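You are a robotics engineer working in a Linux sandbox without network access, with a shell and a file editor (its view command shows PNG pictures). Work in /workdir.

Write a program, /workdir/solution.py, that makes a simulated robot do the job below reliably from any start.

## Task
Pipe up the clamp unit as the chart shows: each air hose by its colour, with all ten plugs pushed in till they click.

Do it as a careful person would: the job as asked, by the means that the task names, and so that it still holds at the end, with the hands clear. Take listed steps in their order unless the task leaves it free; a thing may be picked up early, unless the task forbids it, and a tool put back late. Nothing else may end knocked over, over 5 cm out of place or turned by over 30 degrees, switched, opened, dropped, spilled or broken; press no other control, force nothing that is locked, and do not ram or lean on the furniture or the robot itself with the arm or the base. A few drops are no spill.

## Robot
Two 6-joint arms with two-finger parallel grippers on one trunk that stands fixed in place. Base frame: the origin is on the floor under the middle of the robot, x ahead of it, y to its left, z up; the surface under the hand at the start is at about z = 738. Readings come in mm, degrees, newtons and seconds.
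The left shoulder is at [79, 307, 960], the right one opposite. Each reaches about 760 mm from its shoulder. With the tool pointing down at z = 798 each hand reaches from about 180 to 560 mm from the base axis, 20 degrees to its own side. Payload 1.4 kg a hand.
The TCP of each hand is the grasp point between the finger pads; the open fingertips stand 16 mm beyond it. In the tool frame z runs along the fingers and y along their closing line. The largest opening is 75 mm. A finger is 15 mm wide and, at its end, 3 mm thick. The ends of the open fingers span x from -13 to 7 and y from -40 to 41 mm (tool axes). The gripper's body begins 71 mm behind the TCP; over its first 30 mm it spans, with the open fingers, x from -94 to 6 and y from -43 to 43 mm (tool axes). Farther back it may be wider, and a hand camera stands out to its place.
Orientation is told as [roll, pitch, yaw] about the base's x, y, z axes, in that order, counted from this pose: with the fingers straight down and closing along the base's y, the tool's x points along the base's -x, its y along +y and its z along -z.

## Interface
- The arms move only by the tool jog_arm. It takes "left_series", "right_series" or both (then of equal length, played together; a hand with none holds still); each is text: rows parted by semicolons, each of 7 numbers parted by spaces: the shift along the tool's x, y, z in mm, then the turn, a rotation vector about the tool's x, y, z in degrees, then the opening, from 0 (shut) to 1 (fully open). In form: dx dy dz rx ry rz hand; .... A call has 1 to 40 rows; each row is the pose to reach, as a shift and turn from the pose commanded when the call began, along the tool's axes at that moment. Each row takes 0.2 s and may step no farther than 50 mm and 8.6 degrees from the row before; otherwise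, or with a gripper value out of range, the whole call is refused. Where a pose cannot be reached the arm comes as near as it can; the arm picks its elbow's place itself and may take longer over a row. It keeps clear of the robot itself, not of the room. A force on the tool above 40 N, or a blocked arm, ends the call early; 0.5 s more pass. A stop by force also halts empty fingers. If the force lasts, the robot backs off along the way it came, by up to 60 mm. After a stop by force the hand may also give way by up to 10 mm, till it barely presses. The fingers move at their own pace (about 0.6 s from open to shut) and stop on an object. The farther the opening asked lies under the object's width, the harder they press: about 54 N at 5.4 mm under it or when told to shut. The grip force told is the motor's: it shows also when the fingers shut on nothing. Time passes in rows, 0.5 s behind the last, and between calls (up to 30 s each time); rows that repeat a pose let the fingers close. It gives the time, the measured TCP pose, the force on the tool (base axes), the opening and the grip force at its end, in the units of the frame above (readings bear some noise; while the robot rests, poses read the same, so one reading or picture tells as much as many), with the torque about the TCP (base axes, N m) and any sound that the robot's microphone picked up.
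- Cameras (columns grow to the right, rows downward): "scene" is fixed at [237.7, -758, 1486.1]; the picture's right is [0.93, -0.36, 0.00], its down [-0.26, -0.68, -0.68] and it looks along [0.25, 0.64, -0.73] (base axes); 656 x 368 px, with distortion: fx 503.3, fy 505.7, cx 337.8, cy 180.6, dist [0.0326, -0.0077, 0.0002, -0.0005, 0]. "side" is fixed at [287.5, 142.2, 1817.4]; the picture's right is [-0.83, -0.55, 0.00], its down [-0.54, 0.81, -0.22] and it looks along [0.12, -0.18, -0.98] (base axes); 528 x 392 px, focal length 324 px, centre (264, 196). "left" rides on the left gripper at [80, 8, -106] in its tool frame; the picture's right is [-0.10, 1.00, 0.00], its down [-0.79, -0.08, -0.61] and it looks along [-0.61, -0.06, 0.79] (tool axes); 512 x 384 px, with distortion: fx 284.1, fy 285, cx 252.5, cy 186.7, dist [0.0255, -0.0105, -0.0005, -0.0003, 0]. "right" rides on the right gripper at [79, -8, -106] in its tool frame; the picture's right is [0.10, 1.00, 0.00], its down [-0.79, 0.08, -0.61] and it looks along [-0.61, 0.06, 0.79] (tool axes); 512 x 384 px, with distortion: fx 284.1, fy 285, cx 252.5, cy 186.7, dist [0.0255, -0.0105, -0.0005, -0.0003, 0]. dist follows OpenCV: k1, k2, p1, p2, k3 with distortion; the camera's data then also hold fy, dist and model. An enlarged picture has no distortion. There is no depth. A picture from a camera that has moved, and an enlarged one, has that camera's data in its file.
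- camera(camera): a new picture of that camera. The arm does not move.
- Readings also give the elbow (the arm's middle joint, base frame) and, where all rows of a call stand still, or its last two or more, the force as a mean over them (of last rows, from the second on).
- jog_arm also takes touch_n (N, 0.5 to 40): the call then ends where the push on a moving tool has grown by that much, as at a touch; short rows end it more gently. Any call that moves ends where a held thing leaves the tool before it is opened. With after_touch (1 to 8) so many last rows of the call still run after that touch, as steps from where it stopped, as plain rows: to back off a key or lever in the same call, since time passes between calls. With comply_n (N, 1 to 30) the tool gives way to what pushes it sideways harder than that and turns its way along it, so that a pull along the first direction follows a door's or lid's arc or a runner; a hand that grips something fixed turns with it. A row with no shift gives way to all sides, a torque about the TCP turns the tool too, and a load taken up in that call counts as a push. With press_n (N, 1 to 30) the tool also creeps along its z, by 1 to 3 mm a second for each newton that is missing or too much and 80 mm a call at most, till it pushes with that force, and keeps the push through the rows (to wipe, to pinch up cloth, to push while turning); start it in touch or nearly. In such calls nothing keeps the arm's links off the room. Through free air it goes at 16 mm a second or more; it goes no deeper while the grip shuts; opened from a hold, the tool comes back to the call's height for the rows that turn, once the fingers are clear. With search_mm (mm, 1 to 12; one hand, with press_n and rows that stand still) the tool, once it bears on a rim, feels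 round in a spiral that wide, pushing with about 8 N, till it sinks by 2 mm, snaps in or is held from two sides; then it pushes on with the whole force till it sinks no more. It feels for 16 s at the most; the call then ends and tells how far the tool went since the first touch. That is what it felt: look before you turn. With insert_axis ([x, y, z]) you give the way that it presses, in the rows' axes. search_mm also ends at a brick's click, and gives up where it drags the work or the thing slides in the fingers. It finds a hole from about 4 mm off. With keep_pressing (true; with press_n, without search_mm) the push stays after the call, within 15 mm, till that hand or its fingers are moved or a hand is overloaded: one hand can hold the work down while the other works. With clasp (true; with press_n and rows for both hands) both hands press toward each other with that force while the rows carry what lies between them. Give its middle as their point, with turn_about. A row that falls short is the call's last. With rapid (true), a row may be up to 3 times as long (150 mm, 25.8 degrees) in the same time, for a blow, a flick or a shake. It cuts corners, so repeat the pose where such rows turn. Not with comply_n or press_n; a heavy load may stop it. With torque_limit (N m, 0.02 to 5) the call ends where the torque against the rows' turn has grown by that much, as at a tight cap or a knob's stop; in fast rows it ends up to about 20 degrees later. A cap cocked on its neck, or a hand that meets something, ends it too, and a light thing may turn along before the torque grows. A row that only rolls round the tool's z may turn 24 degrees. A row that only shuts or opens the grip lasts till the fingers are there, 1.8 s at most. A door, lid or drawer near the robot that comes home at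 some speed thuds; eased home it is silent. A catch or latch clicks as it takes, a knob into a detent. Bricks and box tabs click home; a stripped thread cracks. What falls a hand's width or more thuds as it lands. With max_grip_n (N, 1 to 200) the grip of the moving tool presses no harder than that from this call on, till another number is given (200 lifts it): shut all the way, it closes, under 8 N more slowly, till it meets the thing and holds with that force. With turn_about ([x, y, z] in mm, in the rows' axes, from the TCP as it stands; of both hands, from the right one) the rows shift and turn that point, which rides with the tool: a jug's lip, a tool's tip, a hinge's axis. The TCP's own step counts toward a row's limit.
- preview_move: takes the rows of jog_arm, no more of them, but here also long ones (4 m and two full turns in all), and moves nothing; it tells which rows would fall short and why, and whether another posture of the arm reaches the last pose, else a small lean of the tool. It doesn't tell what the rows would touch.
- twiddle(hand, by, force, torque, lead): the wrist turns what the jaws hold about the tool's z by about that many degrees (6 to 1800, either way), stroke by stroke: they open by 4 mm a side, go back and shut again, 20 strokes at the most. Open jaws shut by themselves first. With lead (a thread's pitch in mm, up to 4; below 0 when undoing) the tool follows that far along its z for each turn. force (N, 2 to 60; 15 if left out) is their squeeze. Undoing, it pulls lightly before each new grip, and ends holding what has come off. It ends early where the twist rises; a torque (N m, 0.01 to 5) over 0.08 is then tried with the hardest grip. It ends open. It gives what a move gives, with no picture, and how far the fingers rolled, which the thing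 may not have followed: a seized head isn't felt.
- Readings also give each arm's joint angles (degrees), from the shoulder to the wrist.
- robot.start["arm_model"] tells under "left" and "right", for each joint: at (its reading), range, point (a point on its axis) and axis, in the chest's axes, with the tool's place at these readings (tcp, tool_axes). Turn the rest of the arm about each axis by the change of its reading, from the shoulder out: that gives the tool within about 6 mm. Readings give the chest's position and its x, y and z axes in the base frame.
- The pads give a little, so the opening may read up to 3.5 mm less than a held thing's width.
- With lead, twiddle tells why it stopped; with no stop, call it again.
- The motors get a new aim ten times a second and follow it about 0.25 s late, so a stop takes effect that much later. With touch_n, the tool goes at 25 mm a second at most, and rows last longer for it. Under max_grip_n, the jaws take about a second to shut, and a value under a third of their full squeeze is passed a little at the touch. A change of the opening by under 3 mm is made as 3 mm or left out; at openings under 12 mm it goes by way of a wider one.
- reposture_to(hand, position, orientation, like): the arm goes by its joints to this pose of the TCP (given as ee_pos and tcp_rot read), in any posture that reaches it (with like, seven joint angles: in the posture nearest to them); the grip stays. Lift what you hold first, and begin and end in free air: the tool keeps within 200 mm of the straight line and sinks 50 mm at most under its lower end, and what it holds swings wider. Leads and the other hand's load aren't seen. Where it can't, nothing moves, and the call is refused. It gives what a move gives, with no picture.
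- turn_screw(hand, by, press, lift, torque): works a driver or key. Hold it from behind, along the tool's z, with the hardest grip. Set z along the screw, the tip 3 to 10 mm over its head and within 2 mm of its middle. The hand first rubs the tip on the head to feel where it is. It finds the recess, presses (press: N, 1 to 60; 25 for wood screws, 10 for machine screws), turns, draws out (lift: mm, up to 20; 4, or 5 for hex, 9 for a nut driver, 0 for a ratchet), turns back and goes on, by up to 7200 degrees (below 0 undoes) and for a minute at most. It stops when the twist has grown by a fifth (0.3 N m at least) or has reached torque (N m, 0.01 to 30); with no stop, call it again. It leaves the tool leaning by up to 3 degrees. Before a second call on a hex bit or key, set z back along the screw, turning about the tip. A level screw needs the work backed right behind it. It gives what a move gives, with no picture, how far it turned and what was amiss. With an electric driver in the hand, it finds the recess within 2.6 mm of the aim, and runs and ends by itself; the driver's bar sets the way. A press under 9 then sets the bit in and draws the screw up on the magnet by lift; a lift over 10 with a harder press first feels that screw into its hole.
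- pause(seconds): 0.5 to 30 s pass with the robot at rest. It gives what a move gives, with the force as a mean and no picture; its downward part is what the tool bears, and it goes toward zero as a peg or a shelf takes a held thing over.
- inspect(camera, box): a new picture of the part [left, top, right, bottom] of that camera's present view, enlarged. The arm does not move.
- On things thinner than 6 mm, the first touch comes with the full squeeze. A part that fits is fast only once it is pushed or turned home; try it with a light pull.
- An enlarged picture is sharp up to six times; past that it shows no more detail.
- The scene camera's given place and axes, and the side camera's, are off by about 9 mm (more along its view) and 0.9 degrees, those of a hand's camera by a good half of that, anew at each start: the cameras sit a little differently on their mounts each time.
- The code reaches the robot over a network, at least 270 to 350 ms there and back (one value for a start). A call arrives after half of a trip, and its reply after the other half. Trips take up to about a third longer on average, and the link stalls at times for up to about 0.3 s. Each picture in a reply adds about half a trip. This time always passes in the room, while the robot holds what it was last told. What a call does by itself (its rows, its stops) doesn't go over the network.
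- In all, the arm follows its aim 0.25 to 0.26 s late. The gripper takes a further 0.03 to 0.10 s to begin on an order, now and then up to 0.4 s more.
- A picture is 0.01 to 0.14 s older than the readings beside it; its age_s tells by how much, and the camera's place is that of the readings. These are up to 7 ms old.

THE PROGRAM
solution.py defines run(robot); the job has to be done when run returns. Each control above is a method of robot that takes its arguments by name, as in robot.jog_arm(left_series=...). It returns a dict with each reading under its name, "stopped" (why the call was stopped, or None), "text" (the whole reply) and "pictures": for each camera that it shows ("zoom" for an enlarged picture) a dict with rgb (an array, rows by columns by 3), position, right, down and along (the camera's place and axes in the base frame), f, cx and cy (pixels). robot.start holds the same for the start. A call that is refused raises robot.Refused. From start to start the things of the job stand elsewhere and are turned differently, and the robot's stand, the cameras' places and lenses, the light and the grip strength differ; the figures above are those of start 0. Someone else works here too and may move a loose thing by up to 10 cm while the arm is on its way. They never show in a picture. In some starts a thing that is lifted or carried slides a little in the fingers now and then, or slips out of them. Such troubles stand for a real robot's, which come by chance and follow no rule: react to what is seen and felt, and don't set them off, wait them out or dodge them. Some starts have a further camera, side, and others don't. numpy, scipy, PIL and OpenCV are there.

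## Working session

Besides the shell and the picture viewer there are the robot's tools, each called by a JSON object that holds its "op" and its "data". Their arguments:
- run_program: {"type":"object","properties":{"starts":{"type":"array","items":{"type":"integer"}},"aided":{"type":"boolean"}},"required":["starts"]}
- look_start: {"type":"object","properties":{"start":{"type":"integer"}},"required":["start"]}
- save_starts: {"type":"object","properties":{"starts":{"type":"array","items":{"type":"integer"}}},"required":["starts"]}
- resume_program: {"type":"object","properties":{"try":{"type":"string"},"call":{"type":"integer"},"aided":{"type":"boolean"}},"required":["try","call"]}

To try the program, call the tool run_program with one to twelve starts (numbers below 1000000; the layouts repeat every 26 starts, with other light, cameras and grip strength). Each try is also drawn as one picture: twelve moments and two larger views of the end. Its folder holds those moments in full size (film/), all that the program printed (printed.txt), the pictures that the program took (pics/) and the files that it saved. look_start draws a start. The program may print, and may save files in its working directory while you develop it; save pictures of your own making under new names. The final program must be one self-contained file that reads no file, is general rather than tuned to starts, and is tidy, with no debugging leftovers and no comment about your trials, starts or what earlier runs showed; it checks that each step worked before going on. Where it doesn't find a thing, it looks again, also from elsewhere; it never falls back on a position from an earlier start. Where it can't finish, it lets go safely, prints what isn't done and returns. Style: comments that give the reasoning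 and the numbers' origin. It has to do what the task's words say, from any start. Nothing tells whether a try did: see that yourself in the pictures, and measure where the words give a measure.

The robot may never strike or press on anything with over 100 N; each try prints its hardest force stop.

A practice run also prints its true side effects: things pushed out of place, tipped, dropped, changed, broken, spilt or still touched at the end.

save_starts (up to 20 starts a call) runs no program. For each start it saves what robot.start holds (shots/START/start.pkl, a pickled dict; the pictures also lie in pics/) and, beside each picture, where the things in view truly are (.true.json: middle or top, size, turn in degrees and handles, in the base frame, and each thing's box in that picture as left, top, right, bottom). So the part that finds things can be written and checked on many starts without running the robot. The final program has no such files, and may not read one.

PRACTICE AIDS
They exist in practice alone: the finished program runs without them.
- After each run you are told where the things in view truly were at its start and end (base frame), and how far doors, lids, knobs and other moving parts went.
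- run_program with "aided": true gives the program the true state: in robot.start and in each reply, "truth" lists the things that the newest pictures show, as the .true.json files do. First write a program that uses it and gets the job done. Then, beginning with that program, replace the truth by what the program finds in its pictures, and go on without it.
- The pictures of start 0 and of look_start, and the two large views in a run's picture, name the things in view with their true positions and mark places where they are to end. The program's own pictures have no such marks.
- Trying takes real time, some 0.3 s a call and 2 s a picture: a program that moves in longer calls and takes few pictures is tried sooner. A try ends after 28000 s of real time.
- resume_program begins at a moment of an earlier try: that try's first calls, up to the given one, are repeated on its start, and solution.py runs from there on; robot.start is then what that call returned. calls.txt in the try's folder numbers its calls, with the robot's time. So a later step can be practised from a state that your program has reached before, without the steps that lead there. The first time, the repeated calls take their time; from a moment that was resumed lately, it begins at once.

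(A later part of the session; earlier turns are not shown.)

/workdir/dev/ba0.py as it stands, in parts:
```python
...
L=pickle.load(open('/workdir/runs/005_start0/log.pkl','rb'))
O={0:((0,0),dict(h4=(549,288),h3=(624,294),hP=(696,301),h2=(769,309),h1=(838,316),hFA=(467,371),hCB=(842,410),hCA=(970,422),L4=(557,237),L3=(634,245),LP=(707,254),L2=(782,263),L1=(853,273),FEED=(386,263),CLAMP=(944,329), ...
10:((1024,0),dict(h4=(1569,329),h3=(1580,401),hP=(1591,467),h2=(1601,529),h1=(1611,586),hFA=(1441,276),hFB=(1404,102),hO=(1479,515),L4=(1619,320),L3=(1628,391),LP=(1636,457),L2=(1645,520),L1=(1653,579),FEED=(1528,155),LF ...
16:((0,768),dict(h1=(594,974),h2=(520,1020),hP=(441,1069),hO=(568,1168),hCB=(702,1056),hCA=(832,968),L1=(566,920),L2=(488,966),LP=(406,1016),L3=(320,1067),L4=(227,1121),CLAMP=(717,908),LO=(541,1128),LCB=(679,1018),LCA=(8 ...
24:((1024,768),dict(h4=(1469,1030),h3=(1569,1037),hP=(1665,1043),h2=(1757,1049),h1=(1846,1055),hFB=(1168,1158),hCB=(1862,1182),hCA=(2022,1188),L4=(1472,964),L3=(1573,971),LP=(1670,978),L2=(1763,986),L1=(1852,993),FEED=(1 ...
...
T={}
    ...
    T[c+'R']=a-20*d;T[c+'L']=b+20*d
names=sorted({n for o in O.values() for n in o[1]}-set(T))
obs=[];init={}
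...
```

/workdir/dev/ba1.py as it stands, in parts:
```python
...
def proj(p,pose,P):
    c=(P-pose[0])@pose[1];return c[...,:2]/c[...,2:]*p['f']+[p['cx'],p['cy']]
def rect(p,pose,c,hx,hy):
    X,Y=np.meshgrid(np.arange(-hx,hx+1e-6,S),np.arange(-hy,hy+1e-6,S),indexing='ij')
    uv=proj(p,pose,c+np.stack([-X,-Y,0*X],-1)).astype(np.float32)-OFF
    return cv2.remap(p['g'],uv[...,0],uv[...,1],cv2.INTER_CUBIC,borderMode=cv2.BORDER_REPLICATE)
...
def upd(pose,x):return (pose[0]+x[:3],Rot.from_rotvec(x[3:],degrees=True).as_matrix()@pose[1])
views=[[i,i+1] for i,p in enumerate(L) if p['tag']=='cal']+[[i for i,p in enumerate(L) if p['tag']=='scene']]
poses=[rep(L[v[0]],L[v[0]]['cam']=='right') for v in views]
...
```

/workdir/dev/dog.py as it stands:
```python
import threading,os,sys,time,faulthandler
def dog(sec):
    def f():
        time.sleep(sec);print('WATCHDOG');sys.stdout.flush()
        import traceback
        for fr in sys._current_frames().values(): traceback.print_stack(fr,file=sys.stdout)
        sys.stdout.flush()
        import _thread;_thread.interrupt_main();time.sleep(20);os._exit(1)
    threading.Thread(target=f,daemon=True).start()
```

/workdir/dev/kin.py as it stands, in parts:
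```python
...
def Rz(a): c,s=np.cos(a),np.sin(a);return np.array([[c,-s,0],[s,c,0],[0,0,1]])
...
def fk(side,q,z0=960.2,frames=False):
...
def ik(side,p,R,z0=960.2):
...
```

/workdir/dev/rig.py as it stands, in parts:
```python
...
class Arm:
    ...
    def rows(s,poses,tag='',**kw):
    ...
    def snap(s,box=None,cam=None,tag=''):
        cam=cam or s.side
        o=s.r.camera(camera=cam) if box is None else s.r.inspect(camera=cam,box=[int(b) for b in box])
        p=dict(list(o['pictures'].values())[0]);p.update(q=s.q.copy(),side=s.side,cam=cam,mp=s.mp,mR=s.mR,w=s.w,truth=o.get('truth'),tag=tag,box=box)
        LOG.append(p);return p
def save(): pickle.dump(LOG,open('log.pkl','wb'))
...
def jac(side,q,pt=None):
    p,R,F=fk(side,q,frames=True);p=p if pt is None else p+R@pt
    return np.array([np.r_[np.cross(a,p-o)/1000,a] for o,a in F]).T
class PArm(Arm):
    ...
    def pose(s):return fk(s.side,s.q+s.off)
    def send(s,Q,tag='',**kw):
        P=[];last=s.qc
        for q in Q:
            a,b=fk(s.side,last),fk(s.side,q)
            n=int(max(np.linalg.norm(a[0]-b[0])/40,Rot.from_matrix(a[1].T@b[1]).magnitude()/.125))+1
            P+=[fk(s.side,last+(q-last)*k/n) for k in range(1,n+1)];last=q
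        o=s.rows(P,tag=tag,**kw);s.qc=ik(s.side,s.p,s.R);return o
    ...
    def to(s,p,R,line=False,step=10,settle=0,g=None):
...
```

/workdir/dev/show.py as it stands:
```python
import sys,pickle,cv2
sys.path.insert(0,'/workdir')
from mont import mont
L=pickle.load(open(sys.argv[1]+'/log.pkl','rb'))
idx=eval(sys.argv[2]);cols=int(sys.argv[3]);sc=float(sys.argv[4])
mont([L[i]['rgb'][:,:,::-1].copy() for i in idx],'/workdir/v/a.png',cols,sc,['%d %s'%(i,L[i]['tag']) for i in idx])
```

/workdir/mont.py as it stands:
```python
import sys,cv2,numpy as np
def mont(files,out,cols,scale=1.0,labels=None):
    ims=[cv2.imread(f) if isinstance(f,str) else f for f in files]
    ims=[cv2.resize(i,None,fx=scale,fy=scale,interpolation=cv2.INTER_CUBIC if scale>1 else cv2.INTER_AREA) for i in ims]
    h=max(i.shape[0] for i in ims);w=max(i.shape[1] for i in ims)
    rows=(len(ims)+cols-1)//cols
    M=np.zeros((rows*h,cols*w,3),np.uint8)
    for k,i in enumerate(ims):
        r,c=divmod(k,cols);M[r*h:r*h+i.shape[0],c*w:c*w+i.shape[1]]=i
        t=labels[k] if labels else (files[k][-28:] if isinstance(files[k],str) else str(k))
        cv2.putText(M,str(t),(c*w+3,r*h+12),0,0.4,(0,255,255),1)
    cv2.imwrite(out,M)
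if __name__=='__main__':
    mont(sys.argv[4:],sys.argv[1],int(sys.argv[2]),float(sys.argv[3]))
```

{"op": "run_program", "data": {"starts": [0,4]}}

```text
start 0: the program ran to its end; ended at 168 s after 54 calls; force stops 0; side effects: none; picture: runs/008_start0/film.png
truly, at the start (base frame, mm): black air hose middle [561.0, -183.0, 742.0]; black hose plug middle [564.0, -17.0, 746.0], turned -11.0 degrees; black hose plug middle [557.0, -349.0, 746.0], turned -14.0 degrees; blue air hose middle [587.0, -89.0, 742.0]; blue hose plug middle [581.0, 77.0, 746.0], turned -7.0 degrees; blue hose plug middle [592.0, -255.0, 746.0], turned -8.0 degrees; red air hose middle [614.0, -315.0, 742.0]; red hose plug middle [622.0, -149.0, 746.0], turned -13.0 degrees; red hose plug middle [604.0, -481.0, 746.0], turned -14.0 degrees; yellow air hose middle [654.0, -103.0, 742.0]; yellow hose plug middle [649.0, 63.0, 746.0], turned -4.0 degrees; yellow hose plug middle [658.0, -269.0, 746.0], turned -7.0 degrees; green air hose middle [697.0, -121.0, 742.0]; green hose plug middle [689.0, 45.0, 746.0], turned -7.0 degrees; green hose plug middle [705.0, -287.0, 746.0], turned -11.0 degrees; bronze element middle [523.0, 357.0, 759.0], turned -93.0 degrees
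truly, at the end (base frame, mm): black air hose middle [561.0, -183.0, 742.0]; black hose plug middle [564.0, -17.0, 746.0], turned -11.0 degrees; black hose plug middle [557.0, -349.0, 746.0], turned -14.0 degrees; blue air hose middle [587.0, -89.0, 742.0]; blue hose plug middle [581.0, 77.0, 746.0], turned -7.0 degrees; blue hose plug middle [592.0, -255.0, 746.0], turned -8.0 degrees; red air hose middle [614.0, -315.0, 742.0]; red hose plug middle [622.0, -149.0, 746.0], turned -13.0 degrees; red hose plug middle [604.0, -481.0, 746.0], turned -14.0 degrees; yellow air hose middle [654.0, -103.0, 742.0]; yellow hose plug middle [649.0, 63.0, 746.0], turned -4.0 degrees; yellow hose plug middle [658.0, -269.0, 746.0], turned -7.0 degrees; green air hose middle [697.0, -121.0, 742.0]; green hose plug middle [689.0, 45.0, 746.0], turned -7.0 degrees; green hose plug middle [705.0, -287.0, 746.0], turned -11.0 degrees; bronze element middle [523.0, 357.0, 759.0], turned -93.0 degrees
half [0.43 0.7  0.84 1.21 1.02 0.88] bias [ 0.24  0.23  0.19 -0.03  0.33  0.09]
1 1.6 10 m [-0.05  0.26  0.01 -0.17  0.   -0.08] sd [0.2  0.11 0.7  0.56 0.35 0.37] [4.46 1.19 5.7 ]
1 2.4 10 m [-0.    0.04  0.09  0.14  0.14 -0.01] sd [0.1  0.11 0.09 0.34 0.23 0.25] [0.83 0.37 0.98]
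1 2.0 6 m [0.01 0.12 0.07 0.27 0.28 0.02] sd [0.21 0.33 0.28 0.35 0.33 0.35] [1.99 1.29 2.3 ]
2 1.6 8 m [ 0.09  0.18  0.02  0.21  0.03 -0.05] sd [0.12 0.24 0.15 0.15 0.14 0.07] [0.78 0.42 1.33]
half [0.35 1.45 0.94 0.55 1.24 0.87] bias [ 0.03 -0.06  0.52 -0.25 -0.01 -0.02]
1 1.6 10 m [ 0.   -0.04  0.09 -0.06 -0.51 -0.1 ] sd [0.2  0.49 0.33 0.16 0.34 0.41] [2.55 1.22 3.82]
1 2.4 10 m [ 0.13  0.65  0.21 -0.06  0.16  0.17] sd [0.13 0.36 0.24 0.23 0.34 0.16] [1.18 0.78 2.27]
1 2.0 6 m [-0.02  0.24  0.25 -0.11 -0.18  0.1 ] sd [0.17 0.47 0.31 0.2  0.31 0.38] [0.82 0.94 2.81]
2 1.6 8 m [ 0.02  0.22  0.4  -0.16 -0.03 -0.01] sd [0.14 0.1  0.19 0.17 0.16 0.18] [0.55 1.13 0.77]
97.59299898147583 1799044912.5400734

start 4: the program ran to its end; ended at 165 s after 54 calls; force stops 0; side effects: none; picture: runs/008_start4/film.png
truly, at the start (base frame, mm): black air hose middle [618.0, -62.0, 752.0]; black hose plug middle [633.0, 103.0, 755.0], turned -15.0 degrees; black hose plug middle [602.0, -227.0, 755.0], turned -18.0 degrees; blue air hose middle [655.0, 45.0, 752.0]; blue hose plug middle [660.0, 211.0, 755.0], turned -10.0 degrees; blue hose plug middle [650.0, -121.0, 755.0], turned -12.0 degrees; red air hose middle [673.0, -39.0, 752.0]; red hose plug middle [679.0, 127.0, 755.0], turned -12.0 degrees; red hose plug middle [667.0, -205.0, 755.0], turned -13.0 degrees; yellow air hose middle [725.0, 21.0, 752.0]; yellow hose plug middle [751.0, 185.0, 755.0], turned -15.0 degrees; yellow hose plug middle [698.0, -143.0, 755.0], turned -18.0 degrees; green air hose middle [760.0, -50.0, 752.0]; green hose plug middle [765.0, 116.0, 755.0], turned -11.0 degrees; green hose plug middle [755.0, -216.0, 755.0], turned -15.0 degrees; bronze element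 middle [566.0, 486.0, 768.0], turned -92.0 degrees
truly, at the end (base frame, mm): black air hose middle [618.0, -62.0, 752.0]; black hose plug middle [633.0, 103.0, 755.0], turned -15.0 degrees; black hose plug middle [602.0, -227.0, 755.0], turned -18.0 degrees; blue air hose middle [655.0, 45.0, 752.0]; blue hose plug middle [660.0, 211.0, 755.0], turned -10.0 degrees; blue hose plug middle [650.0, -121.0, 755.0], turned -12.0 degrees; red air hose middle [673.0, -39.0, 752.0]; red hose plug middle [679.0, 127.0, 755.0], turned -12.0 degrees; red hose plug middle [667.0, -205.0, 755.0], turned -13.0 degrees; yellow air hose middle [725.0, 21.0, 752.0]; yellow hose plug middle [751.0, 185.0, 755.0], turned -15.0 degrees; yellow hose plug middle [698.0, -143.0, 755.0], turned -18.0 degrees; green air hose middle [760.0, -50.0, 752.0]; green hose plug middle [765.0, 116.0, 755.0], turned -11.0 degrees; green hose plug middle [755.0, -216.0, 755.0], turned -15.0 degrees; bronze element middle [566.0, 486.0, 768.0], turned -92.0 degrees
half [0.59 0.79 0.79 1.22 1.03 0.91] bias [-0.13 -0.01  0.14  0.11 -0.07 -0.  ]
1 1.6 10 m [-0.12  0.29 -0.18  0.07 -0.03 -0.07] sd [0.13 0.31 0.56 0.5  0.19 0.37] [4.1  0.97 5.87]
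1 2.4 10 m [ 0.08  0.31 -0.06  0.22  0.11  0.03] sd [0.13 0.08 0.14 0.4  0.16 0.25] [1.1  0.71 0.73]
1 2.0 6 m [-0.02  0.39  0.08 -0.08  0.17  0.05] sd [0.2  0.07 0.28 0.32 0.21 0.28] [1.77 1.22 1.98]
2 1.6 8 m [0.12 0.03 0.1  0.2  0.15 0.06] sd [0.1  0.11 0.17 0.2  0.13 0.07] [1.19 0.5  1.43]
half [0.3  1.63 0.68 0.89 0.95 0.88] bias [ 0.02  0.22  0.08 -0.07 -0.08  0.01]
1 1.6 10 m [-0.06 -0.19 -0.07 -0.06 -0.42 -0.11] sd [0.21 0.55 0.2  0.28 0.33 0.34] [1.71 1.15 3.46]
1 2.4 10 m [0.2  0.56 0.13 0.05 0.13 0.14] sd [0.11 0.39 0.06 0.14 0.28 0.15] [0.82 0.63 2.46]
1 2.0 6 m [-0.04  0.23  0.09  0.03 -0.16  0.1 ] sd [0.24 0.55 0.31 0.17 0.3  0.36] [0.99 1.81 2.9 ]
2 1.6 8 m [-0.04  0.36  0.21 -0.02 -0.15  0.06] sd [0.03 0.07 0.09 0.09 0.05 0.07] [0.28 0.13 0.34]
96.65236377716064 1799044912.4996188
```

```bash
cd /workdir/dev; python3 - <<'E'
s=open('ba0.py').read()
exec(s[:s.index("names=sorted")])
M,TT,views,poses,cnt=pickle.load(open('ba2.pkl','rb'))
k={v[0]:j for j,v in enumerate(views)}
A=[];Bq=[]
for i in (10,16,24):
    off,d=O[i];t,C=poses[k[i]];p=L[i]
    for n,uv in d.items():
        uv=(np.array(uv)-off+.5)/2;r=C@[*((uv-[p['cx'],p['cy']])/p['f']),1]
        if n in T:A.append(t+r*(8-t[2])/r[2]);Bq.append(T[n])
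        if n[0]=='c':print(n,t+r*(1-t[2])/r[2])
A=np.array(A);Bq=np.array(Bq)
s=least_squares(lambda x:((A@Rz(np.radians(x[2])).T)[:,:2]+x[:2]-Bq[:,:2]).ravel(),[400,-150,0])
np.set_printoptions(precision=2);print(s.x,s.fun, Rz(np.radians(s.x[2]))@[75,-135,0]+[*s.x[:2],0])
E
cat >> rig.py <<'E'

import itertools
KP=np.array([80,80,80,10,10,10.])*np.pi/180
def pattern(side,q,pt):
    h=np.array([.5,1.3,1.1,1.1,.9,.9]);J=jac(side,q,pt)[:3]
    return min((h*s for s in itertools.product((1,-1),repeat=6)),key=lambda v:np.linalg.norm(J@v))
def shake(a,q0,q1,A,pt,tag='sh',**kw):
    h=pattern(a.side,q1,pt);n=len(A)*2
    Q=[q0+(q1-q0)*min(1,(i+1)/(n*kw.get('frac',1)))+h*A[i//2]*(-1)**(i//2) for i in range(n)]+[q1]
    o=a.rows([fk(a.side,q) for q in Q],tag=tag,rapid=True);a.qc=ik(a.side,a.p,a.R);return o
E
```

```text
cBR [ 117.8 -294.3    1. ]
chR [ 337.7 -193.5    1. ]
cBL [118.7 292.6   1. ]
cBR [ 117.2 -293.5    1. ]
cBR [ 119.4 -295.3    1. ]
cBL [118.5 296.3   1. ]
[ 411.28 -153.64   -2.61] [ 1.42  0.8  -3.31  0.38 -2.39 -0.16 -0.35 -0.62  0.06 -1.84  0.43  0.2   0.36 -0.68  1.99 -1.99 -0.09 -0.83  1.96  2.18  0.67  1.33 -0.42 -1.    0.77  0.55 -1.1   1.69] [ 480.05 -291.91    0.  ]
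```

```bash
cd /workdir; cat > solution.py <<'E'
import sys;sys.path.insert(0,'/workdir/dev')
from rig import *
from dog import dog
def tr(p,c='black'):
    print('TRUTH',[(t['centre'],t['tilt'],t['yaw']) for t in p['truth'] if t['name']==c+' hose plug'])
def run(robot):
    dog(600)
    a=PArm(robot,'right',[1.72,-.09,.62,-3.62,.78,-.64])
    a.qc=a.q-np.array([0,1.3,-.9,1.8,0,0]);a.p,a.R=fk('right',a.qc)
    G=np.array([-1,0,8.]);up=np.array([0,0,1.])
    def st():
        p,R=a.pose();print('  G',p+R@G);tr(a.snap([213,140,298,204]))
    p0,R=a.pose();p0=p0+[-2,0,0]
    Q=lambda h:ik('right',p0+(h-21.5)*up,R)-a.off
    st();a.snap([213,165,298,229])
    shake(a,a.q,Q(6),np.linspace(2,.6,10),G,frac=.4);st()
    shake(a,Q(6),Q(1),np.linspace(1.5,.7,6),G,frac=.5);st()
    shake(a,Q(1),Q(-5),np.linspace(1.4,.7,6),G,frac=.6);st()
    for F in (4,8,12,16,20,25,30):
        q=Q(-11);dq=jac('right',q,G).T@[0,0,-F,0,0,0]/KP
        o=a.send([(a.qc+q+dq)/2,q+dq,q+dq,q+dq],'push%d'%F);st()
        if 'click' in o['text']:print(o['text']);break
    a.send([(a.q+a.qc)/2,a.q]);a.g=.4;a.send([a.qc]*2);st()
    a.snap([200,80,550,340],'scene')
    p,R=a.pose();a.to(p-30*R[:,2]+20*up,R,line=True);a.to(p-90*R[:,2]+60*up,R,line=True)
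    tr(a.snap([200,80,550,340],'scene'));a.snap([0,0,512,384])
    save()
E
```

```text
(no output)
```

{"op": "resume_program", "data": {"try": "006_start0", "call": 41, "aided": true}}

```text
start 0: the program ran to its end; ended at 91 s after 30 calls; force stops 1, the hardest at 40 N; side effects: none; picture: runs/009_start0/film.png
truly, at the start (base frame, mm): black air hose middle [561.0, -183.0, 742.0]; black hose plug middle [564.0, -17.0, 746.0], turned -11.0 degrees; black hose plug middle [557.0, -349.0, 746.0], turned -14.0 degrees; blue air hose middle [587.0, -89.0, 742.0]; blue hose plug middle [581.0, 77.0, 746.0], turned -7.0 degrees; blue hose plug middle [592.0, -255.0, 746.0], turned -8.0 degrees; red air hose middle [614.0, -315.0, 742.0]; red hose plug middle [622.0, -149.0, 746.0], turned -13.0 degrees; red hose plug middle [604.0, -481.0, 746.0], turned -14.0 degrees; yellow air hose middle [654.0, -103.0, 742.0]; yellow hose plug middle [649.0, 63.0, 746.0], turned -4.0 degrees; yellow hose plug middle [658.0, -269.0, 746.0], turned -7.0 degrees; green air hose middle [697.0, -121.0, 742.0]; green hose plug middle [689.0, 45.0, 746.0], turned -7.0 degrees; green hose plug middle [705.0, -287.0, 746.0], turned -11.0 degrees; bronze element middle [523.0, 357.0, 759.0], turned -93.0 degrees
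truly, at the end (base frame, mm): black air hose middle [589.0, -156.0, 746.0]; black hose plug middle [624.0, 6.0, 746.0], turned 170.0 degrees; black hose plug middle [552.0, -318.0, 746.0], turned -21.0 degrees; blue air hose middle [588.0, -88.0, 742.0]; blue hose plug middle [581.0, 78.0, 746.0], turned 3.0 degrees; blue hose plug middle [592.0, -254.0, 746.0], turned 0.0 degrees; red air hose middle [614.0, -315.0, 742.0]; red hose plug middle [622.0, -149.0, 746.0], turned -13.0 degrees; red hose plug middle [604.0, -481.0, 746.0], turned -14.0 degrees; yellow air hose middle [654.0, -103.0, 742.0]; yellow hose plug middle [649.0, 63.0, 746.0], turned -4.0 degrees; yellow hose plug middle [658.0, -269.0, 746.0], turned -7.0 degrees; green air hose middle [697.0, -121.0, 742.0]; green hose plug middle [689.0, 45.0, 746.0], turned -7.0 degrees; green hose plug middle [705.0, -287.0, 746.0], turned -11.0 degrees; bronze element middle [523.0, 357.0, 759.0], turned -93.0 degrees
 755.0], 42, -53.0), ([479.0, -292.0, 796.0], 3, -179.0)]
push12 70.9 cmd [ 400.7 -292.5  706.5] err [68.5 -0.1 66.1] dq [ -0.1  -5.3  -0.7 -12.3  -0.1  -0.3] F [-16.2   0.8  26.7] w 17.1 53.6 
  G [ 482.6 -282.4  778.3]
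TRUTH [([578.0, -94.0, 754.0], 42, -52.0), ([479.0, -292.0, 796.0], 2, -179.0)]
push16 73.0 cmd [ 373.5 -293.   691.5] err [93.7  0.8 78. ] dq [ -0.1  -6.1  -1.4 -16.4  -0.   -0.2] F [-16.    0.2  28.9] w 17.1 53.7 
  G [ 480.9 -282.2  775.1]
TRUTH [([578.0, -94.0, 754.0], 42, -52.0), ([479.0, -292.0, 796.0], 2, -179.0)]
push20 75.3 cmd [ 345.3 -293.5  679.1] err [121.2   1.1  89.7] dq [ -0.1  -7.3  -2.  -20.3  -0.2  -0.2] F [-13.    1.3  30.2] w 17.1 54.0 
  G [ 480.1 -282.4  774.6]
TRUTH [([578.0, -94.0, 754.0], 42, -52.0), ([479.0, -292.0, 796.0], 2, -179.0)]
push25 77.5 cmd [ 308.9 -294.2  667.6] err [154.2   3.2  99.4] dq [  0.1  -8.8  -2.6 -25.1  -0.2  -0.1] F [-12.5   0.1  32.9] w 17.1 54.1 
  G [ 476.8 -281.   772.4]
TRUTH [([578.0, -94.0, 754.0], 42, -52.0), ([479.0, -292.0, 796.0], 2, -179.0)]
push30 79.6 cmd [ 271.9 -294.8  660.4] err [197.    2.7 116. ] dq [ -0.  -11.5  -3.9 -29.8  -0.3  -0.2] F [ 0.4 -0.4  3.8] w 17.1 53.9 {'stopped': 'stopped in row 4 (right hand): the force on the tool passed its limit at 40 N (the readings are from after the stop); the commanded pose is now the measured one', 'stops so far': '1, the hardest at 40 N', 'stopped in row 4 (right hand)': 'the force on the tool passed its limit at 40 N (the readings are from after the stop); the commanded pose is now the measured one'}
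  G [ 482.6 -281.8  782.1]
TRUTH [([578.0, -94.0, 754.0], 42, -52.0), ([478.0, -292.0, 796.0], 3, -179.0)]
 81.5 cmd [ 469.  -292.   776.4] err [ 1.6 -0.   1.5] dq [ 0.   0.  -0.  -0.5  0.   0. ] F [-0.4  0.5  4.3] w 17.1 54.0 {'stops so far': '1, the hardest at 40 N'}
 83.0 cmd [ 469.  -292.   776.4] err [ 0.5 -0.  -0.8] dq [-0.1  0.3 -0.  -0.5 -0.   0. ] F [-0.3 -0.1  2.2] w 30.0 0.1 {'stops so far': '1, the hardest at 40 N'}
  G [ 483.2 -282.1  781.5]
TRUTH [([624.0, 6.0, 746.0], 90, 170.0), ([552.0, -318.0, 746.0], 90, -21.0)]
fol 86.2 cmd [ 440.2 -292.8  812.4] err [ 0.5  1.1 -9. ] dq [ 0.2  2.2 -0.5 -0.9  0.  -0. ] F [ 3.4  0.1 -3.3] w 30.0 0.0 {'stops so far': '1, the hardest at 40 N'}
fol 89.3 cmd [ 387.9 -295.5  883. ] err [ 2.5  1.7 -4.9] dq [ 0.4  1.8 -0.6 -0.5  0.2  0.1] F [ 3.8  0.6 -0.8] w 30.0 0.1 {'stops so far': '1, the hardest at 40 N'}
TRUTH [([624.0, 6.0, 746.0], 90, 170.0), ([552.0, -318.0, 746.0], 90, -21.0)]
```

```bash
cd /workdir; D=$(ls -d runs/* | tail -1); grep -v -e '^left' -e '^right' -e '^chest' $D/printed.txt | head -26;  python3 dev/show.py $D "range(len(L))" 4 0.75
```

```text
  G [ 489.1 -280.8  804.3]
TRUTH [([575.0, -165.0, 758.0], 13, -81.0), ([482.0, -292.0, 815.0], 2, -179.0)]
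sh 56.2 cmd [ 473.5 -291.1  783.4] err [-1.  -1.3 -4.4] dq [-0.2  0.6 -0.4  0.6 -0.2 -0.2] F [ 0.8  1.  -0.6] w 17.1 54.0 
  G [ 486.3 -282.1  784.3]
TRUTH [([578.0, -94.0, 754.0], 42, -53.0), ([479.0, -292.0, 796.0], 3, -179.0)]
sh 60.2 cmd [ 473.5 -291.1  778.3] err [-0.5 -0.1  0.3] dq [ 0.1 -0.4 -0.3  1.2  0.2 -0.1] F [-3.8 -1.7  3.8] w 17.1 53.9 
  G [ 486.7 -280.9  784.2]
TRUTH [([578.0, -94.0, 755.0], 42, -53.0), ([480.0, -293.0, 796.0], 4, -179.0)]
sh 64.3 cmd [ 473.5 -291.1  772.2] err [-0.3 -0.6  5.9] dq [-0.  -1.5  0.3  0.9  0.1 -0.3] F [-10.5  -0.1  11.4] w 17.1 54.1 
  G [ 486.8 -281.4  783.7]
TRUTH [([578.0, -94.0, 755.0], 41, -53.0), ([480.0, -292.0, 796.0], 3, -179.0)]
push4 66.5 cmd [ 451.  -291.5  744. ] err [21.4 -1.2 32.7] dq [-0.2 -3.6  0.3 -3.5  0.1 -0.2] F [-16.6   0.1  21.3] w 17.1 53.7 
  G [ 485.9 -282.7  782.5]
TRUTH [([578.0, -94.0, 755.0], 42, -53.0), ([479.0, -292.0, 796.0], 2, -179.0)]
push8 68.7 cmd [ 426.6 -292.   724. ] err [45.1  0.2 52.1] dq [-0.  -4.8 -0.4 -7.4  0.  -0.2] F [-16.9  -1.   23.5] w 17.1 54.0 
  G [ 485.4 -281.5  782. ]
TRUTH [([578.0, -94.0, 755.0], 42, -53.0), ([479.0, -292.0, 796.0], 3, -179.0)]
push12 70.9 cmd [ 400.7 -292.5  706.5] err [68.5 -0.1 66.1] dq [ -0.1  -5.3  -0.7 -12.3  -0.1  -0.3] F [-16.2   0.8  26.7] w 17.1 53.6 
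  G [ 482.6 -282.4  778.3]
TRUTH [([578.0, -94.0, 754.0], 42, -52.0), ([479.0, -292.0, 796.0], 2, -179.0)]
push16 73.0 cmd [ 373.5 -293.   691.5] err [93.7  0.8 78. ] dq [ -0.1  -6.1  -1.4 -16.4  -0.   -0.2] F [-16.    0.2  28.9] w 17.1 53.7 
  G [ 480.9 -282.2  775.1]
TRUTH [([578.0, -94.0, 754.0], 42, -52.0), ([479.0, -292.0, 796.0], 2, -179.0)]
push20 75.3 cmd [ 345.3 -293.5  679.1] err [121.2   1.1  89.7] dq [ -0.1  -7.3  -2.  -20.3  -0.2  -0.2] F [-13.    1.3  30.2] w 17.1 54.0 
  G [ 480.1 -282.4  774.6]
TRUTH [([578.0, -94.0, 754.0], 42, -52.0), ([479.0, -292.0, 796.0], 2, -179.0)]
```

View /workdir/v/a.png

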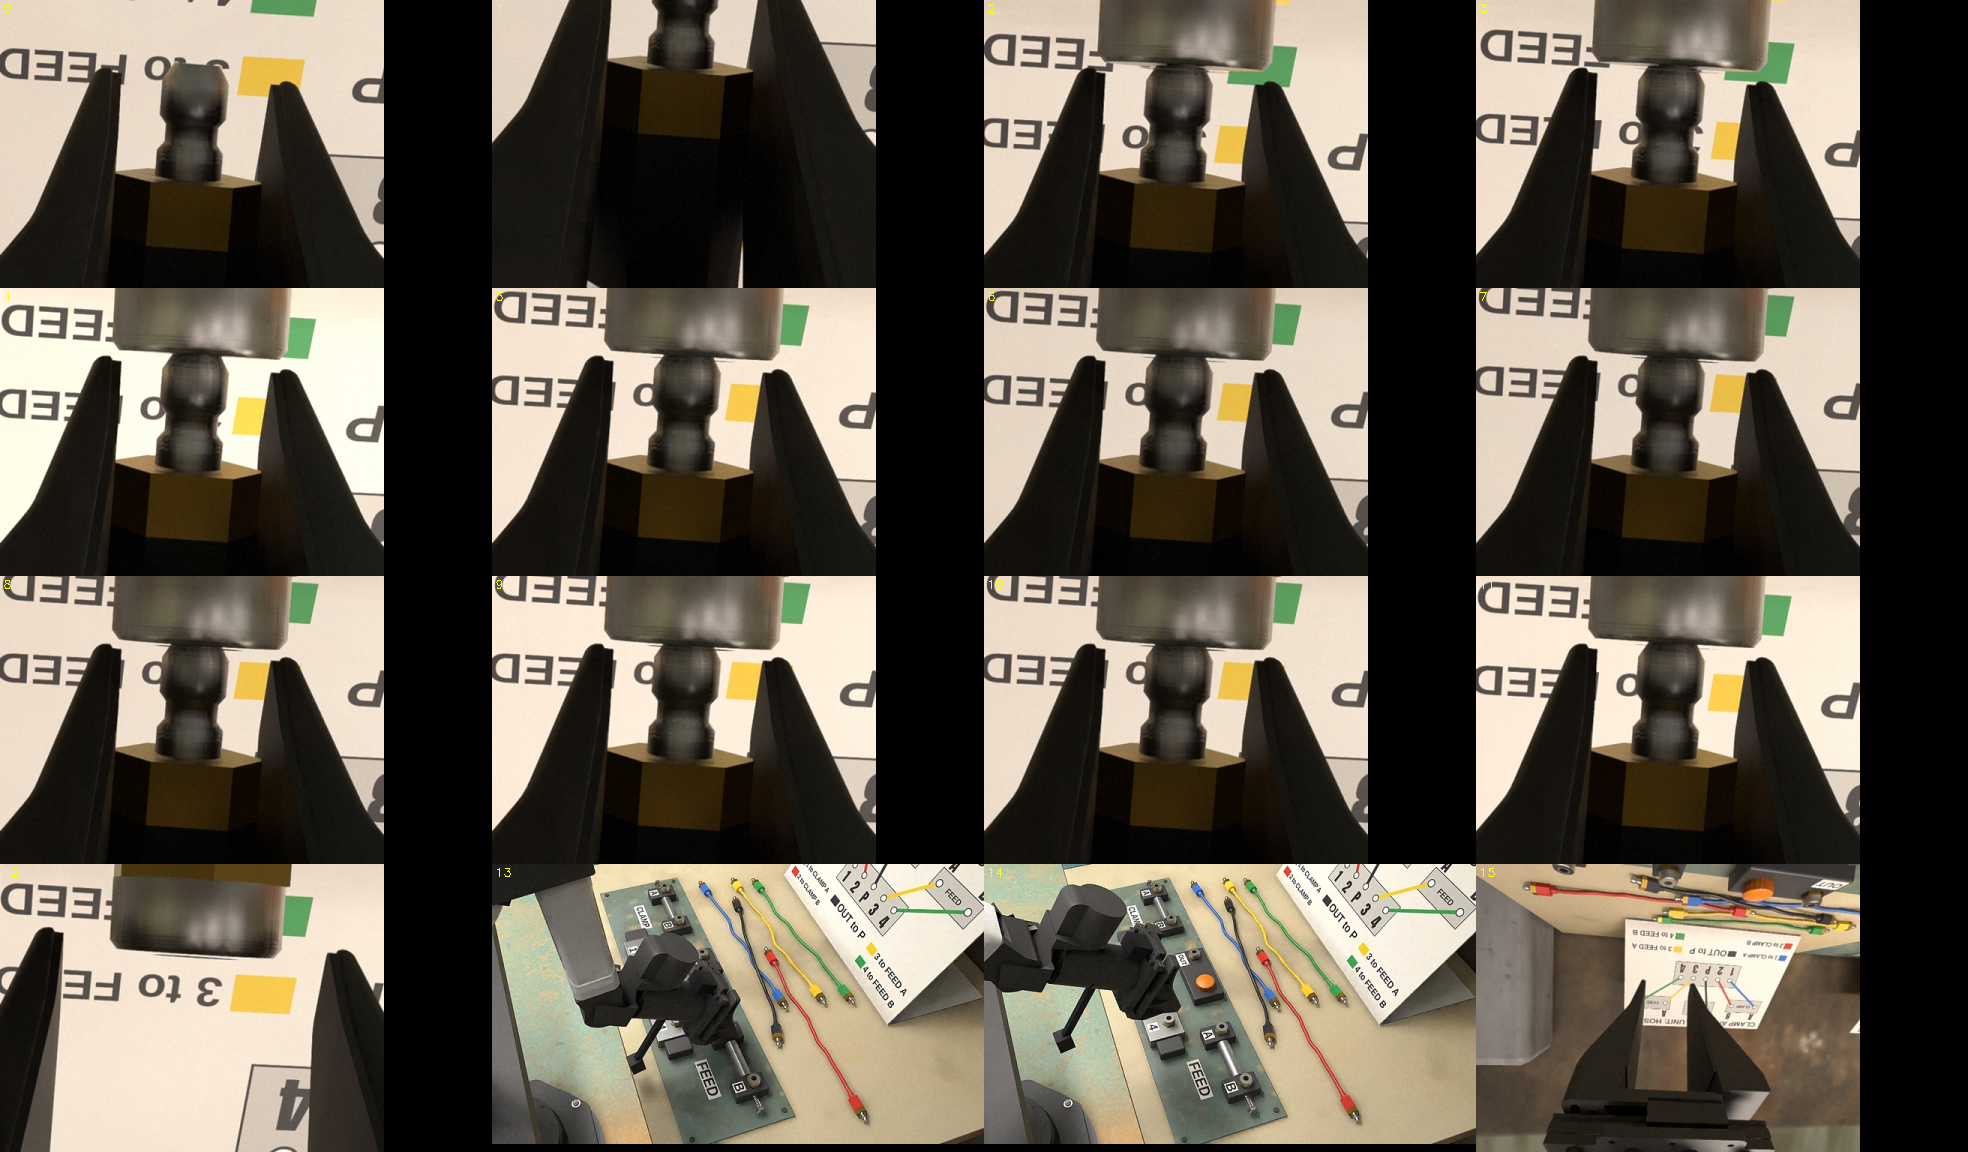

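```bash
cd /workdir/dev; python3 - <<'E'
s=open('ba1.py').read()
exec(s[:s.index("views=[[i,i+1]")])
M,TT,views,poses,cnt=pickle.load(open('ba2.pkl','rb'))
S=.1
Bt=Rz(np.radians(-2.61));bt=np.array([411.28,-153.64,738])
pl=[Bt.T@(np.array(t['centre'])-bt) for t in L[10]['truth'] if 'plug' in t['name']]
c=[]
for v,q,n in zip(views,poses,cnt):
    if n<12:continue
    for i in v:
        for P in pl:
            uv=proj(L[i],q,P);d=np.linalg.norm(q[0]-P)
            if (uv>45).all() and (uv<[470,330]).all():c.append((L[i]['f']/d*((q[0]-P)[2]/d)**2,i,q,P))
c.sort(key=lambda a:-a[0]);ims=[]
def col(p,q,P,hx,hy):
    o=[]
    for k in (2,1,0):
        p['g']=p['rgb'][:,:,k].astype(np.float32);o.append(rect(p,q,P,hx,hy))
    return np.clip(np.stack(o,-1),0,255).astype(np.uint8)
for s_,i,q,P in c[:6]:
    print(s_,i,q[0]-P);ims.append(col(L[i],q,P,15,32))
c=[]
for v,q,n in zip(views,poses,cnt):
    if n<12:continue
    for i in v:
        for P in [M[k] for k in M if k[0]=='h']:
            uv=proj(L[i],q,P);d=np.linalg.norm(q[0]-P)
            if (uv>45).all() and (uv<[470,330]).all():c.append((L[i]['f']/d*((q[0]-P)[2]/d)**2,i,q,P))
c.sort(key=lambda a:-a[0])
for s_,i,q,P in c[:3]:
    print(s_,i,q[0]-P);ims.append(col(L[i],q,P,15,32))
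mont(ims,'/workdir/v/a.png',3,1)
L=pickle.load(open('/workdir/runs/009_start0/log.pkl','rb'));print(L[4]['f'])
E
```

```text
0.9907406252081205 124 [-283.92 -750.07  735.31]
0.928642482457188 5 [-169.51 -165.1   334.94]
0.9027551157271346 11 [-242.25   22.29  354.32]
0.8206816117991637 124 [-296.62 -844.74  735.31]
0.7366888591172315 23 [-245.05   63.54  221.83]
0.6265281603596917 9 [-302.38   99.45  311.01]
2.674647287603606 39 [-17.47  14.92 209.66]
2.6129451368770624 3 [-30.4  -36.98 201.16]
2.6089761000627782 39 [-17.49 -31.07 209.66]
1711.4
```

View /workdir/v/a.png

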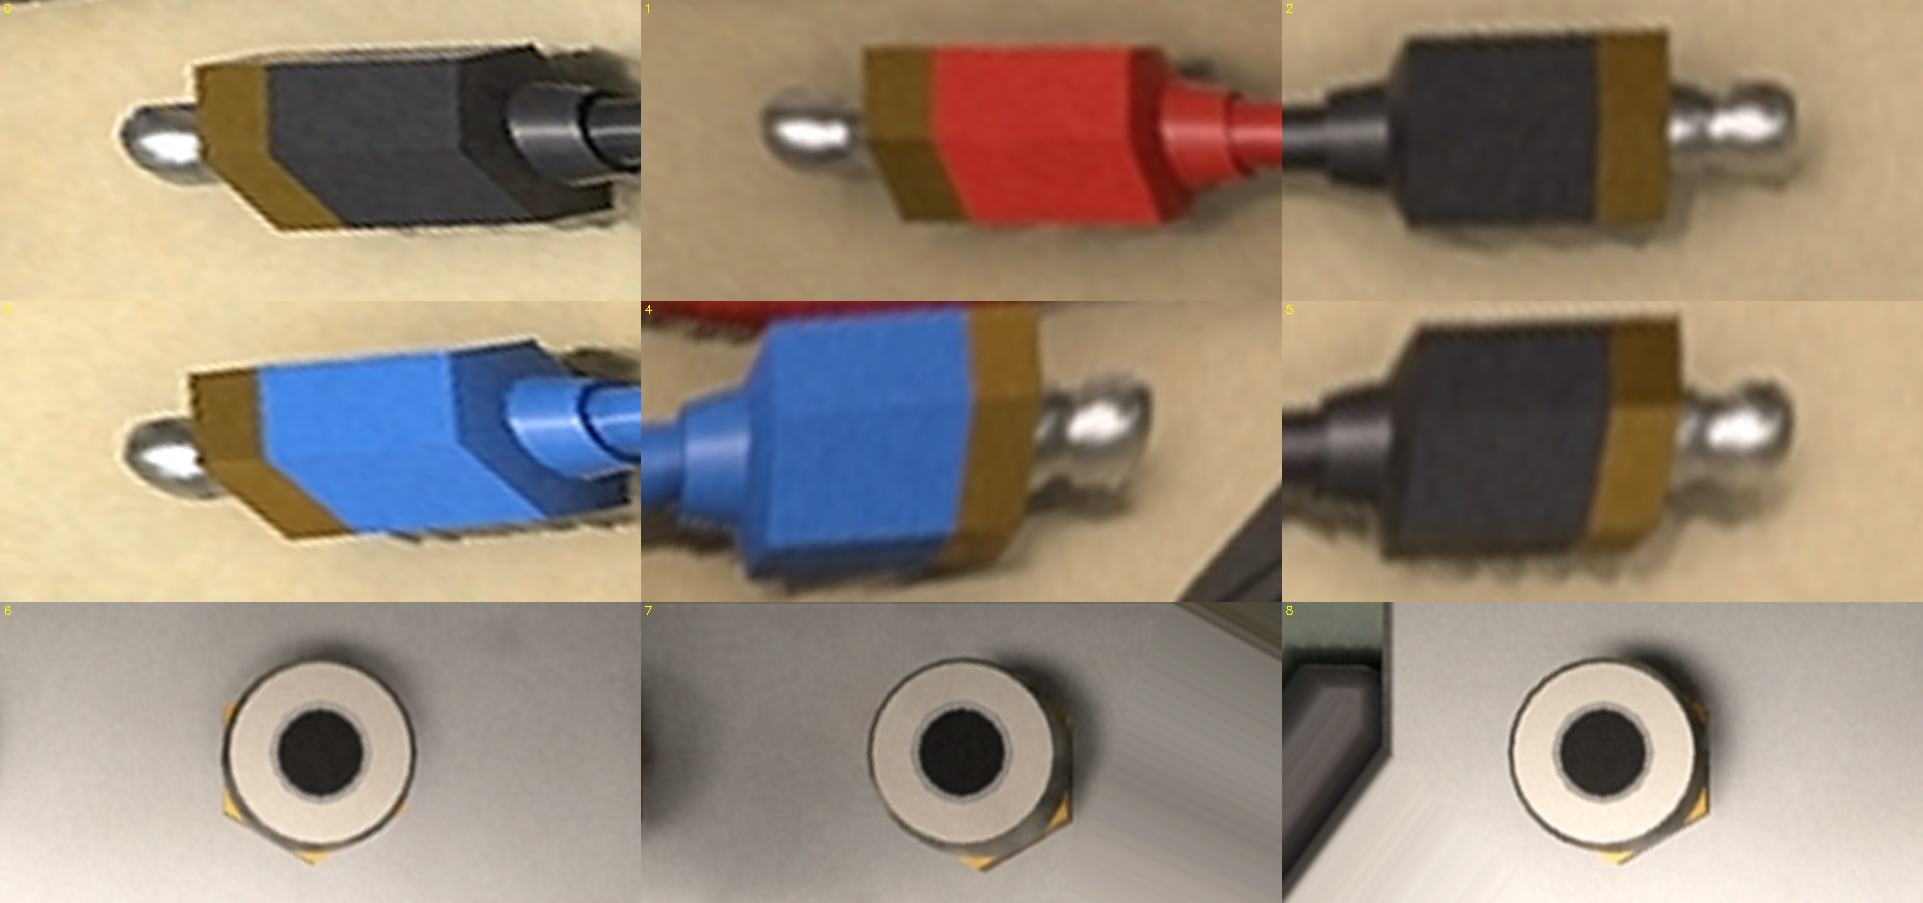

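```bash
cd /workdir; sed -i 's/p0=p0+\[-2,0,0\]/p0=p0+[-4.5,0,0]/; s/(h-21.5)/(h-19.5)/; s/Q(6)/Q(9)/g; s/Q(1)/Q(3)/g;s/Q(-5)/Q(-3)/g; s/(4,8,12,16,20,25,30)/(0,4,8,12,16,20,25)/' solution.py; sed -i "s/print(o\['text'\]);break/break/" solution.py
```

```text
(no output)
```

{"op": "resume_program", "data": {"try": "006_start0", "call": 41, "aided": true}}

```text
start 0: the program ran to its end; ended at 91 s after 30 calls; force stops 0; side effects: none; picture: runs/010_start0/film.png
truly, at the start (base frame, mm): black air hose middle [561.0, -183.0, 742.0]; black hose plug middle [564.0, -17.0, 746.0], turned -11.0 degrees; black hose plug middle [557.0, -349.0, 746.0], turned -14.0 degrees; blue air hose middle [587.0, -89.0, 742.0]; blue hose plug middle [581.0, 77.0, 746.0], turned -7.0 degrees; blue hose plug middle [592.0, -255.0, 746.0], turned -8.0 degrees; red air hose middle [614.0, -315.0, 742.0]; red hose plug middle [622.0, -149.0, 746.0], turned -13.0 degrees; red hose plug middle [604.0, -481.0, 746.0], turned -14.0 degrees; yellow air hose middle [654.0, -103.0, 742.0]; yellow hose plug middle [649.0, 63.0, 746.0], turned -4.0 degrees; yellow hose plug middle [658.0, -269.0, 746.0], turned -7.0 degrees; green air hose middle [697.0, -121.0, 742.0]; green hose plug middle [689.0, 45.0, 746.0], turned -7.0 degrees; green hose plug middle [705.0, -287.0, 746.0], turned -11.0 degrees; bronze element middle [523.0, 357.0, 759.0], turned -93.0 degrees
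truly, at the end (base frame, mm): black air hose middle [592.0, -174.0, 746.0]; black hose plug middle [642.0, -16.0, 746.0], turned 164.0 degrees; black hose plug middle [543.0, -332.0, 746.0], turned -25.0 degrees; blue air hose middle [590.0, -88.0, 742.0]; blue hose plug middle [581.0, 78.0, 746.0], turned 4.0 degrees; blue hose plug middle [592.0, -254.0, 746.0], turned -1.0 degrees; red air hose middle [614.0, -315.0, 742.0]; red hose plug middle [622.0, -149.0, 746.0], turned -3.0 degrees; red hose plug middle [604.0, -481.0, 746.0], turned -14.0 degrees; yellow air hose middle [654.0, -103.0, 742.0]; yellow hose plug middle [649.0, 63.0, 746.0], turned 3.0 degrees; yellow hose plug middle [658.0, -269.0, 746.0], turned 2.0 degrees; green air hose middle [697.0, -121.0, 742.0]; green hose plug middle [689.0, 45.0, 746.0], turned -7.0 degrees; green hose plug middle [705.0, -287.0, 746.0], turned -11.0 degrees; bronze element middle [523.0, 357.0, 759.0], turned -93.0 degrees
  0.   0.1 -0.2] F [-2.1 -0.1  2.7] w 17.1 54.1 
  G [ 485.7 -281.3  783.9]
TRUTH [([580.0, -101.0, 755.0], 39, -56.0), ([479.0, -292.0, 796.0], 2, -179.0)]
push0 66.5 cmd [ 471.  -291.   768.2] err [ 1.5 -1.   9.7] dq [-0.1 -2.1  0.2  1.3  0.1 -0.2] F [-8.2 -0.5 12.9] w 17.1 54.4 
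  G [ 486.1 -282.   783.7]
TRUTH [([580.0, -101.0, 755.0], 39, -56.0), ([479.0, -292.0, 796.0], 1, -179.0)]
push4 68.7 cmd [ 448.5 -291.5  746.1] err [23.2  1.  30.9] dq [ 0.1 -3.1 -0.2 -3.4  0.  -0.2] F [-8.5 -0.7 15.2] w 17.1 54.0 
  G [ 485.2 -280.1  782.8]
TRUTH [([580.0, -101.0, 755.0], 39, -56.0), ([479.0, -292.0, 796.0], 1, -179.0)]
push8 70.9 cmd [ 424.3 -291.9  726.2] err [46.6 -0.3 49.8] dq [-0.1 -3.9 -0.7 -8.3 -0.1 -0.2] F [-9.7  0.5 19.8] w 17.1 54.1 
  G [ 484.3 -282.   781.8]
TRUTH [([580.0, -101.0, 755.0], 39, -56.0), ([479.0, -292.0, 796.0], 1, -179.0)]
push12 73.0 cmd [ 398.4 -292.4  708.7] err [70.8  0.2 65.5] dq [ -0.1  -5.   -1.3 -12.   -0.1  -0.2] F [-14.4   1.1  23.7] w 17.1 54.2 
  G [ 482.7 -281.8  779.9]
TRUTH [([580.0, -101.0, 755.0], 39, -56.0), ([479.0, -292.0, 796.0], 1, -179.0)]
push16 75.3 cmd [ 371.3 -292.9  693.8] err [96.1  0.9 77.6] dq [ -0.1  -5.8  -1.9 -16.2  -0.1  -0.2] F [-10.9   0.2  23.5] w 17.1 53.8 
  G [ 481.  -282.1  777.1]
TRUTH [([580.0, -101.0, 755.0], 39, -56.0), ([479.0, -292.0, 796.0], 1, -179.0)]
push20 77.5 cmd [ 343.1 -293.5  681.5] err [122.9   2.1  87.8] dq [ -0.   -6.7  -2.7 -20.   -0.3  -0.1] F [-9.8  0.4 24.4] w 17.1 53.8 
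  G [ 479.7 -281.5  775. ]
TRUTH [([580.0, -101.0, 755.0], 39, -56.0), ([479.0, -292.0, 796.0], 1, -179.0)]
push25 79.7 cmd [ 306.9 -294.1  670. ] err [155.6   3.3  97.1] dq [  0.1  -8.2  -3.2 -24.8  -0.2  -0.1] F [-7.9  0.6 28.1] w 17.1 54.2 
  G [ 476.  -281.1  772.4]
TRUTH [([580.0, -101.0, 755.0], 39, -56.0), ([479.0, -292.0, 796.0], 1, -179.0)]
 82.3 cmd [ 462.4 -291.1  767.1] err [ 9.5  0.5 10.6] dq [ 0.1 -0.6 -0.4 -1.6  0.  -0.1] F [-2.5 -0.7  1.7] w 17.1 54.2 
 83.8 cmd [ 462.4 -291.1  767.1] err [5.6 0.6 6.4] dq [ 0.1 -0.6 -0.4 -0.4 -0.1 -0.1] F [ 0.1 -0.1  0.4] w 30.0 0.0 
  G [ 481.5 -280.2  779.3]
TRUTH [([642.0, -16.0, 746.0], 90, 164.0), ([543.0, -332.0, 746.0], 90, -25.0)]
fol 86.9 cmd [ 438.7 -291.   810.5] err [7.3 0.2 1.3] dq [ 0.   0.9 -1.3 -0.2  0.   0. ] F [ 3.5 -1.2 -3.1] w 30.0 0.1 
fol 89.8 cmd [ 386.6 -292.2  881.5] err [8.4 0.3 4.3] dq [ 0.1  1.1 -0.9 -1.4  0.2  0.1] F [ 4.   0.5 -0.1] w 30.0 0.1 
TRUTH [([642.0, -16.0, 746.0], 90, 164.0), ([543.0, -332.0, 746.0], 90, -25.0)]
```

```bash
cd /workdir; D=$(ls -d runs/* | tail -1); grep -v -e '^left' -e '^right' -e '^chest' $D/printed.txt | head -14;  python3 dev/show.py $D "range(2,len(L))" 4 0.6
```

```text
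  G [ 489.1 -280.8  804.3]
TRUTH [([575.0, -165.0, 758.0], 13, -81.0), ([482.0, -292.0, 815.0], 2, -179.0)]
sh 56.2 cmd [ 471.  -291.   788.4] err [-3.4 -1.1 -7.2] dq [-0.1  0.9 -0.1  0.6  0.1 -0.1] F [ 0.6  0.8 -1.4] w 17.1 54.0 
  G [ 481.2 -281.8  786.2]
TRUTH [([580.0, -101.0, 755.0], 39, -57.0), ([474.0, -292.0, 798.0], 3, -179.0)]
sh 60.2 cmd [ 471.  -291.   782.3] err [-1.5  0.3 -3.1] dq [ 0.1  0.2 -0.4  1.1  0.1 -0. ] F [-0.5 -1.2  0.2] w 17.1 53.9 
  G [ 483.3 -280.7  784.6]
TRUTH [([580.0, -101.0, 755.0], 39, -57.0), ([476.0, -292.0, 796.0], 3, -179.0)]
sh 64.3 cmd [ 471.  -291.   776.3] err [ 1.4 -0.5  2.1] dq [-0.  -0.3 -0.   0.   0.1 -0.2] F [-2.1 -0.1  2.7] w 17.1 54.1 
  G [ 485.7 -281.3  783.9]
TRUTH [([580.0, -101.0, 755.0], 39, -56.0), ([479.0, -292.0, 796.0], 2, -179.0)]
push0 66.5 cmd [ 471.  -291.   768.2] err [ 1.5 -1.   9.7] dq [-0.1 -2.1  0.2  1.3  0.1 -0.2] F [-8.2 -0.5 12.9] w 17.1 54.4 
  G [ 486.1 -282.   783.7]
TRUTH [([580.0, -101.0, 755.0], 39, -56.0), ([479.0, -292.0, 796.0], 1, -179.0)]
```

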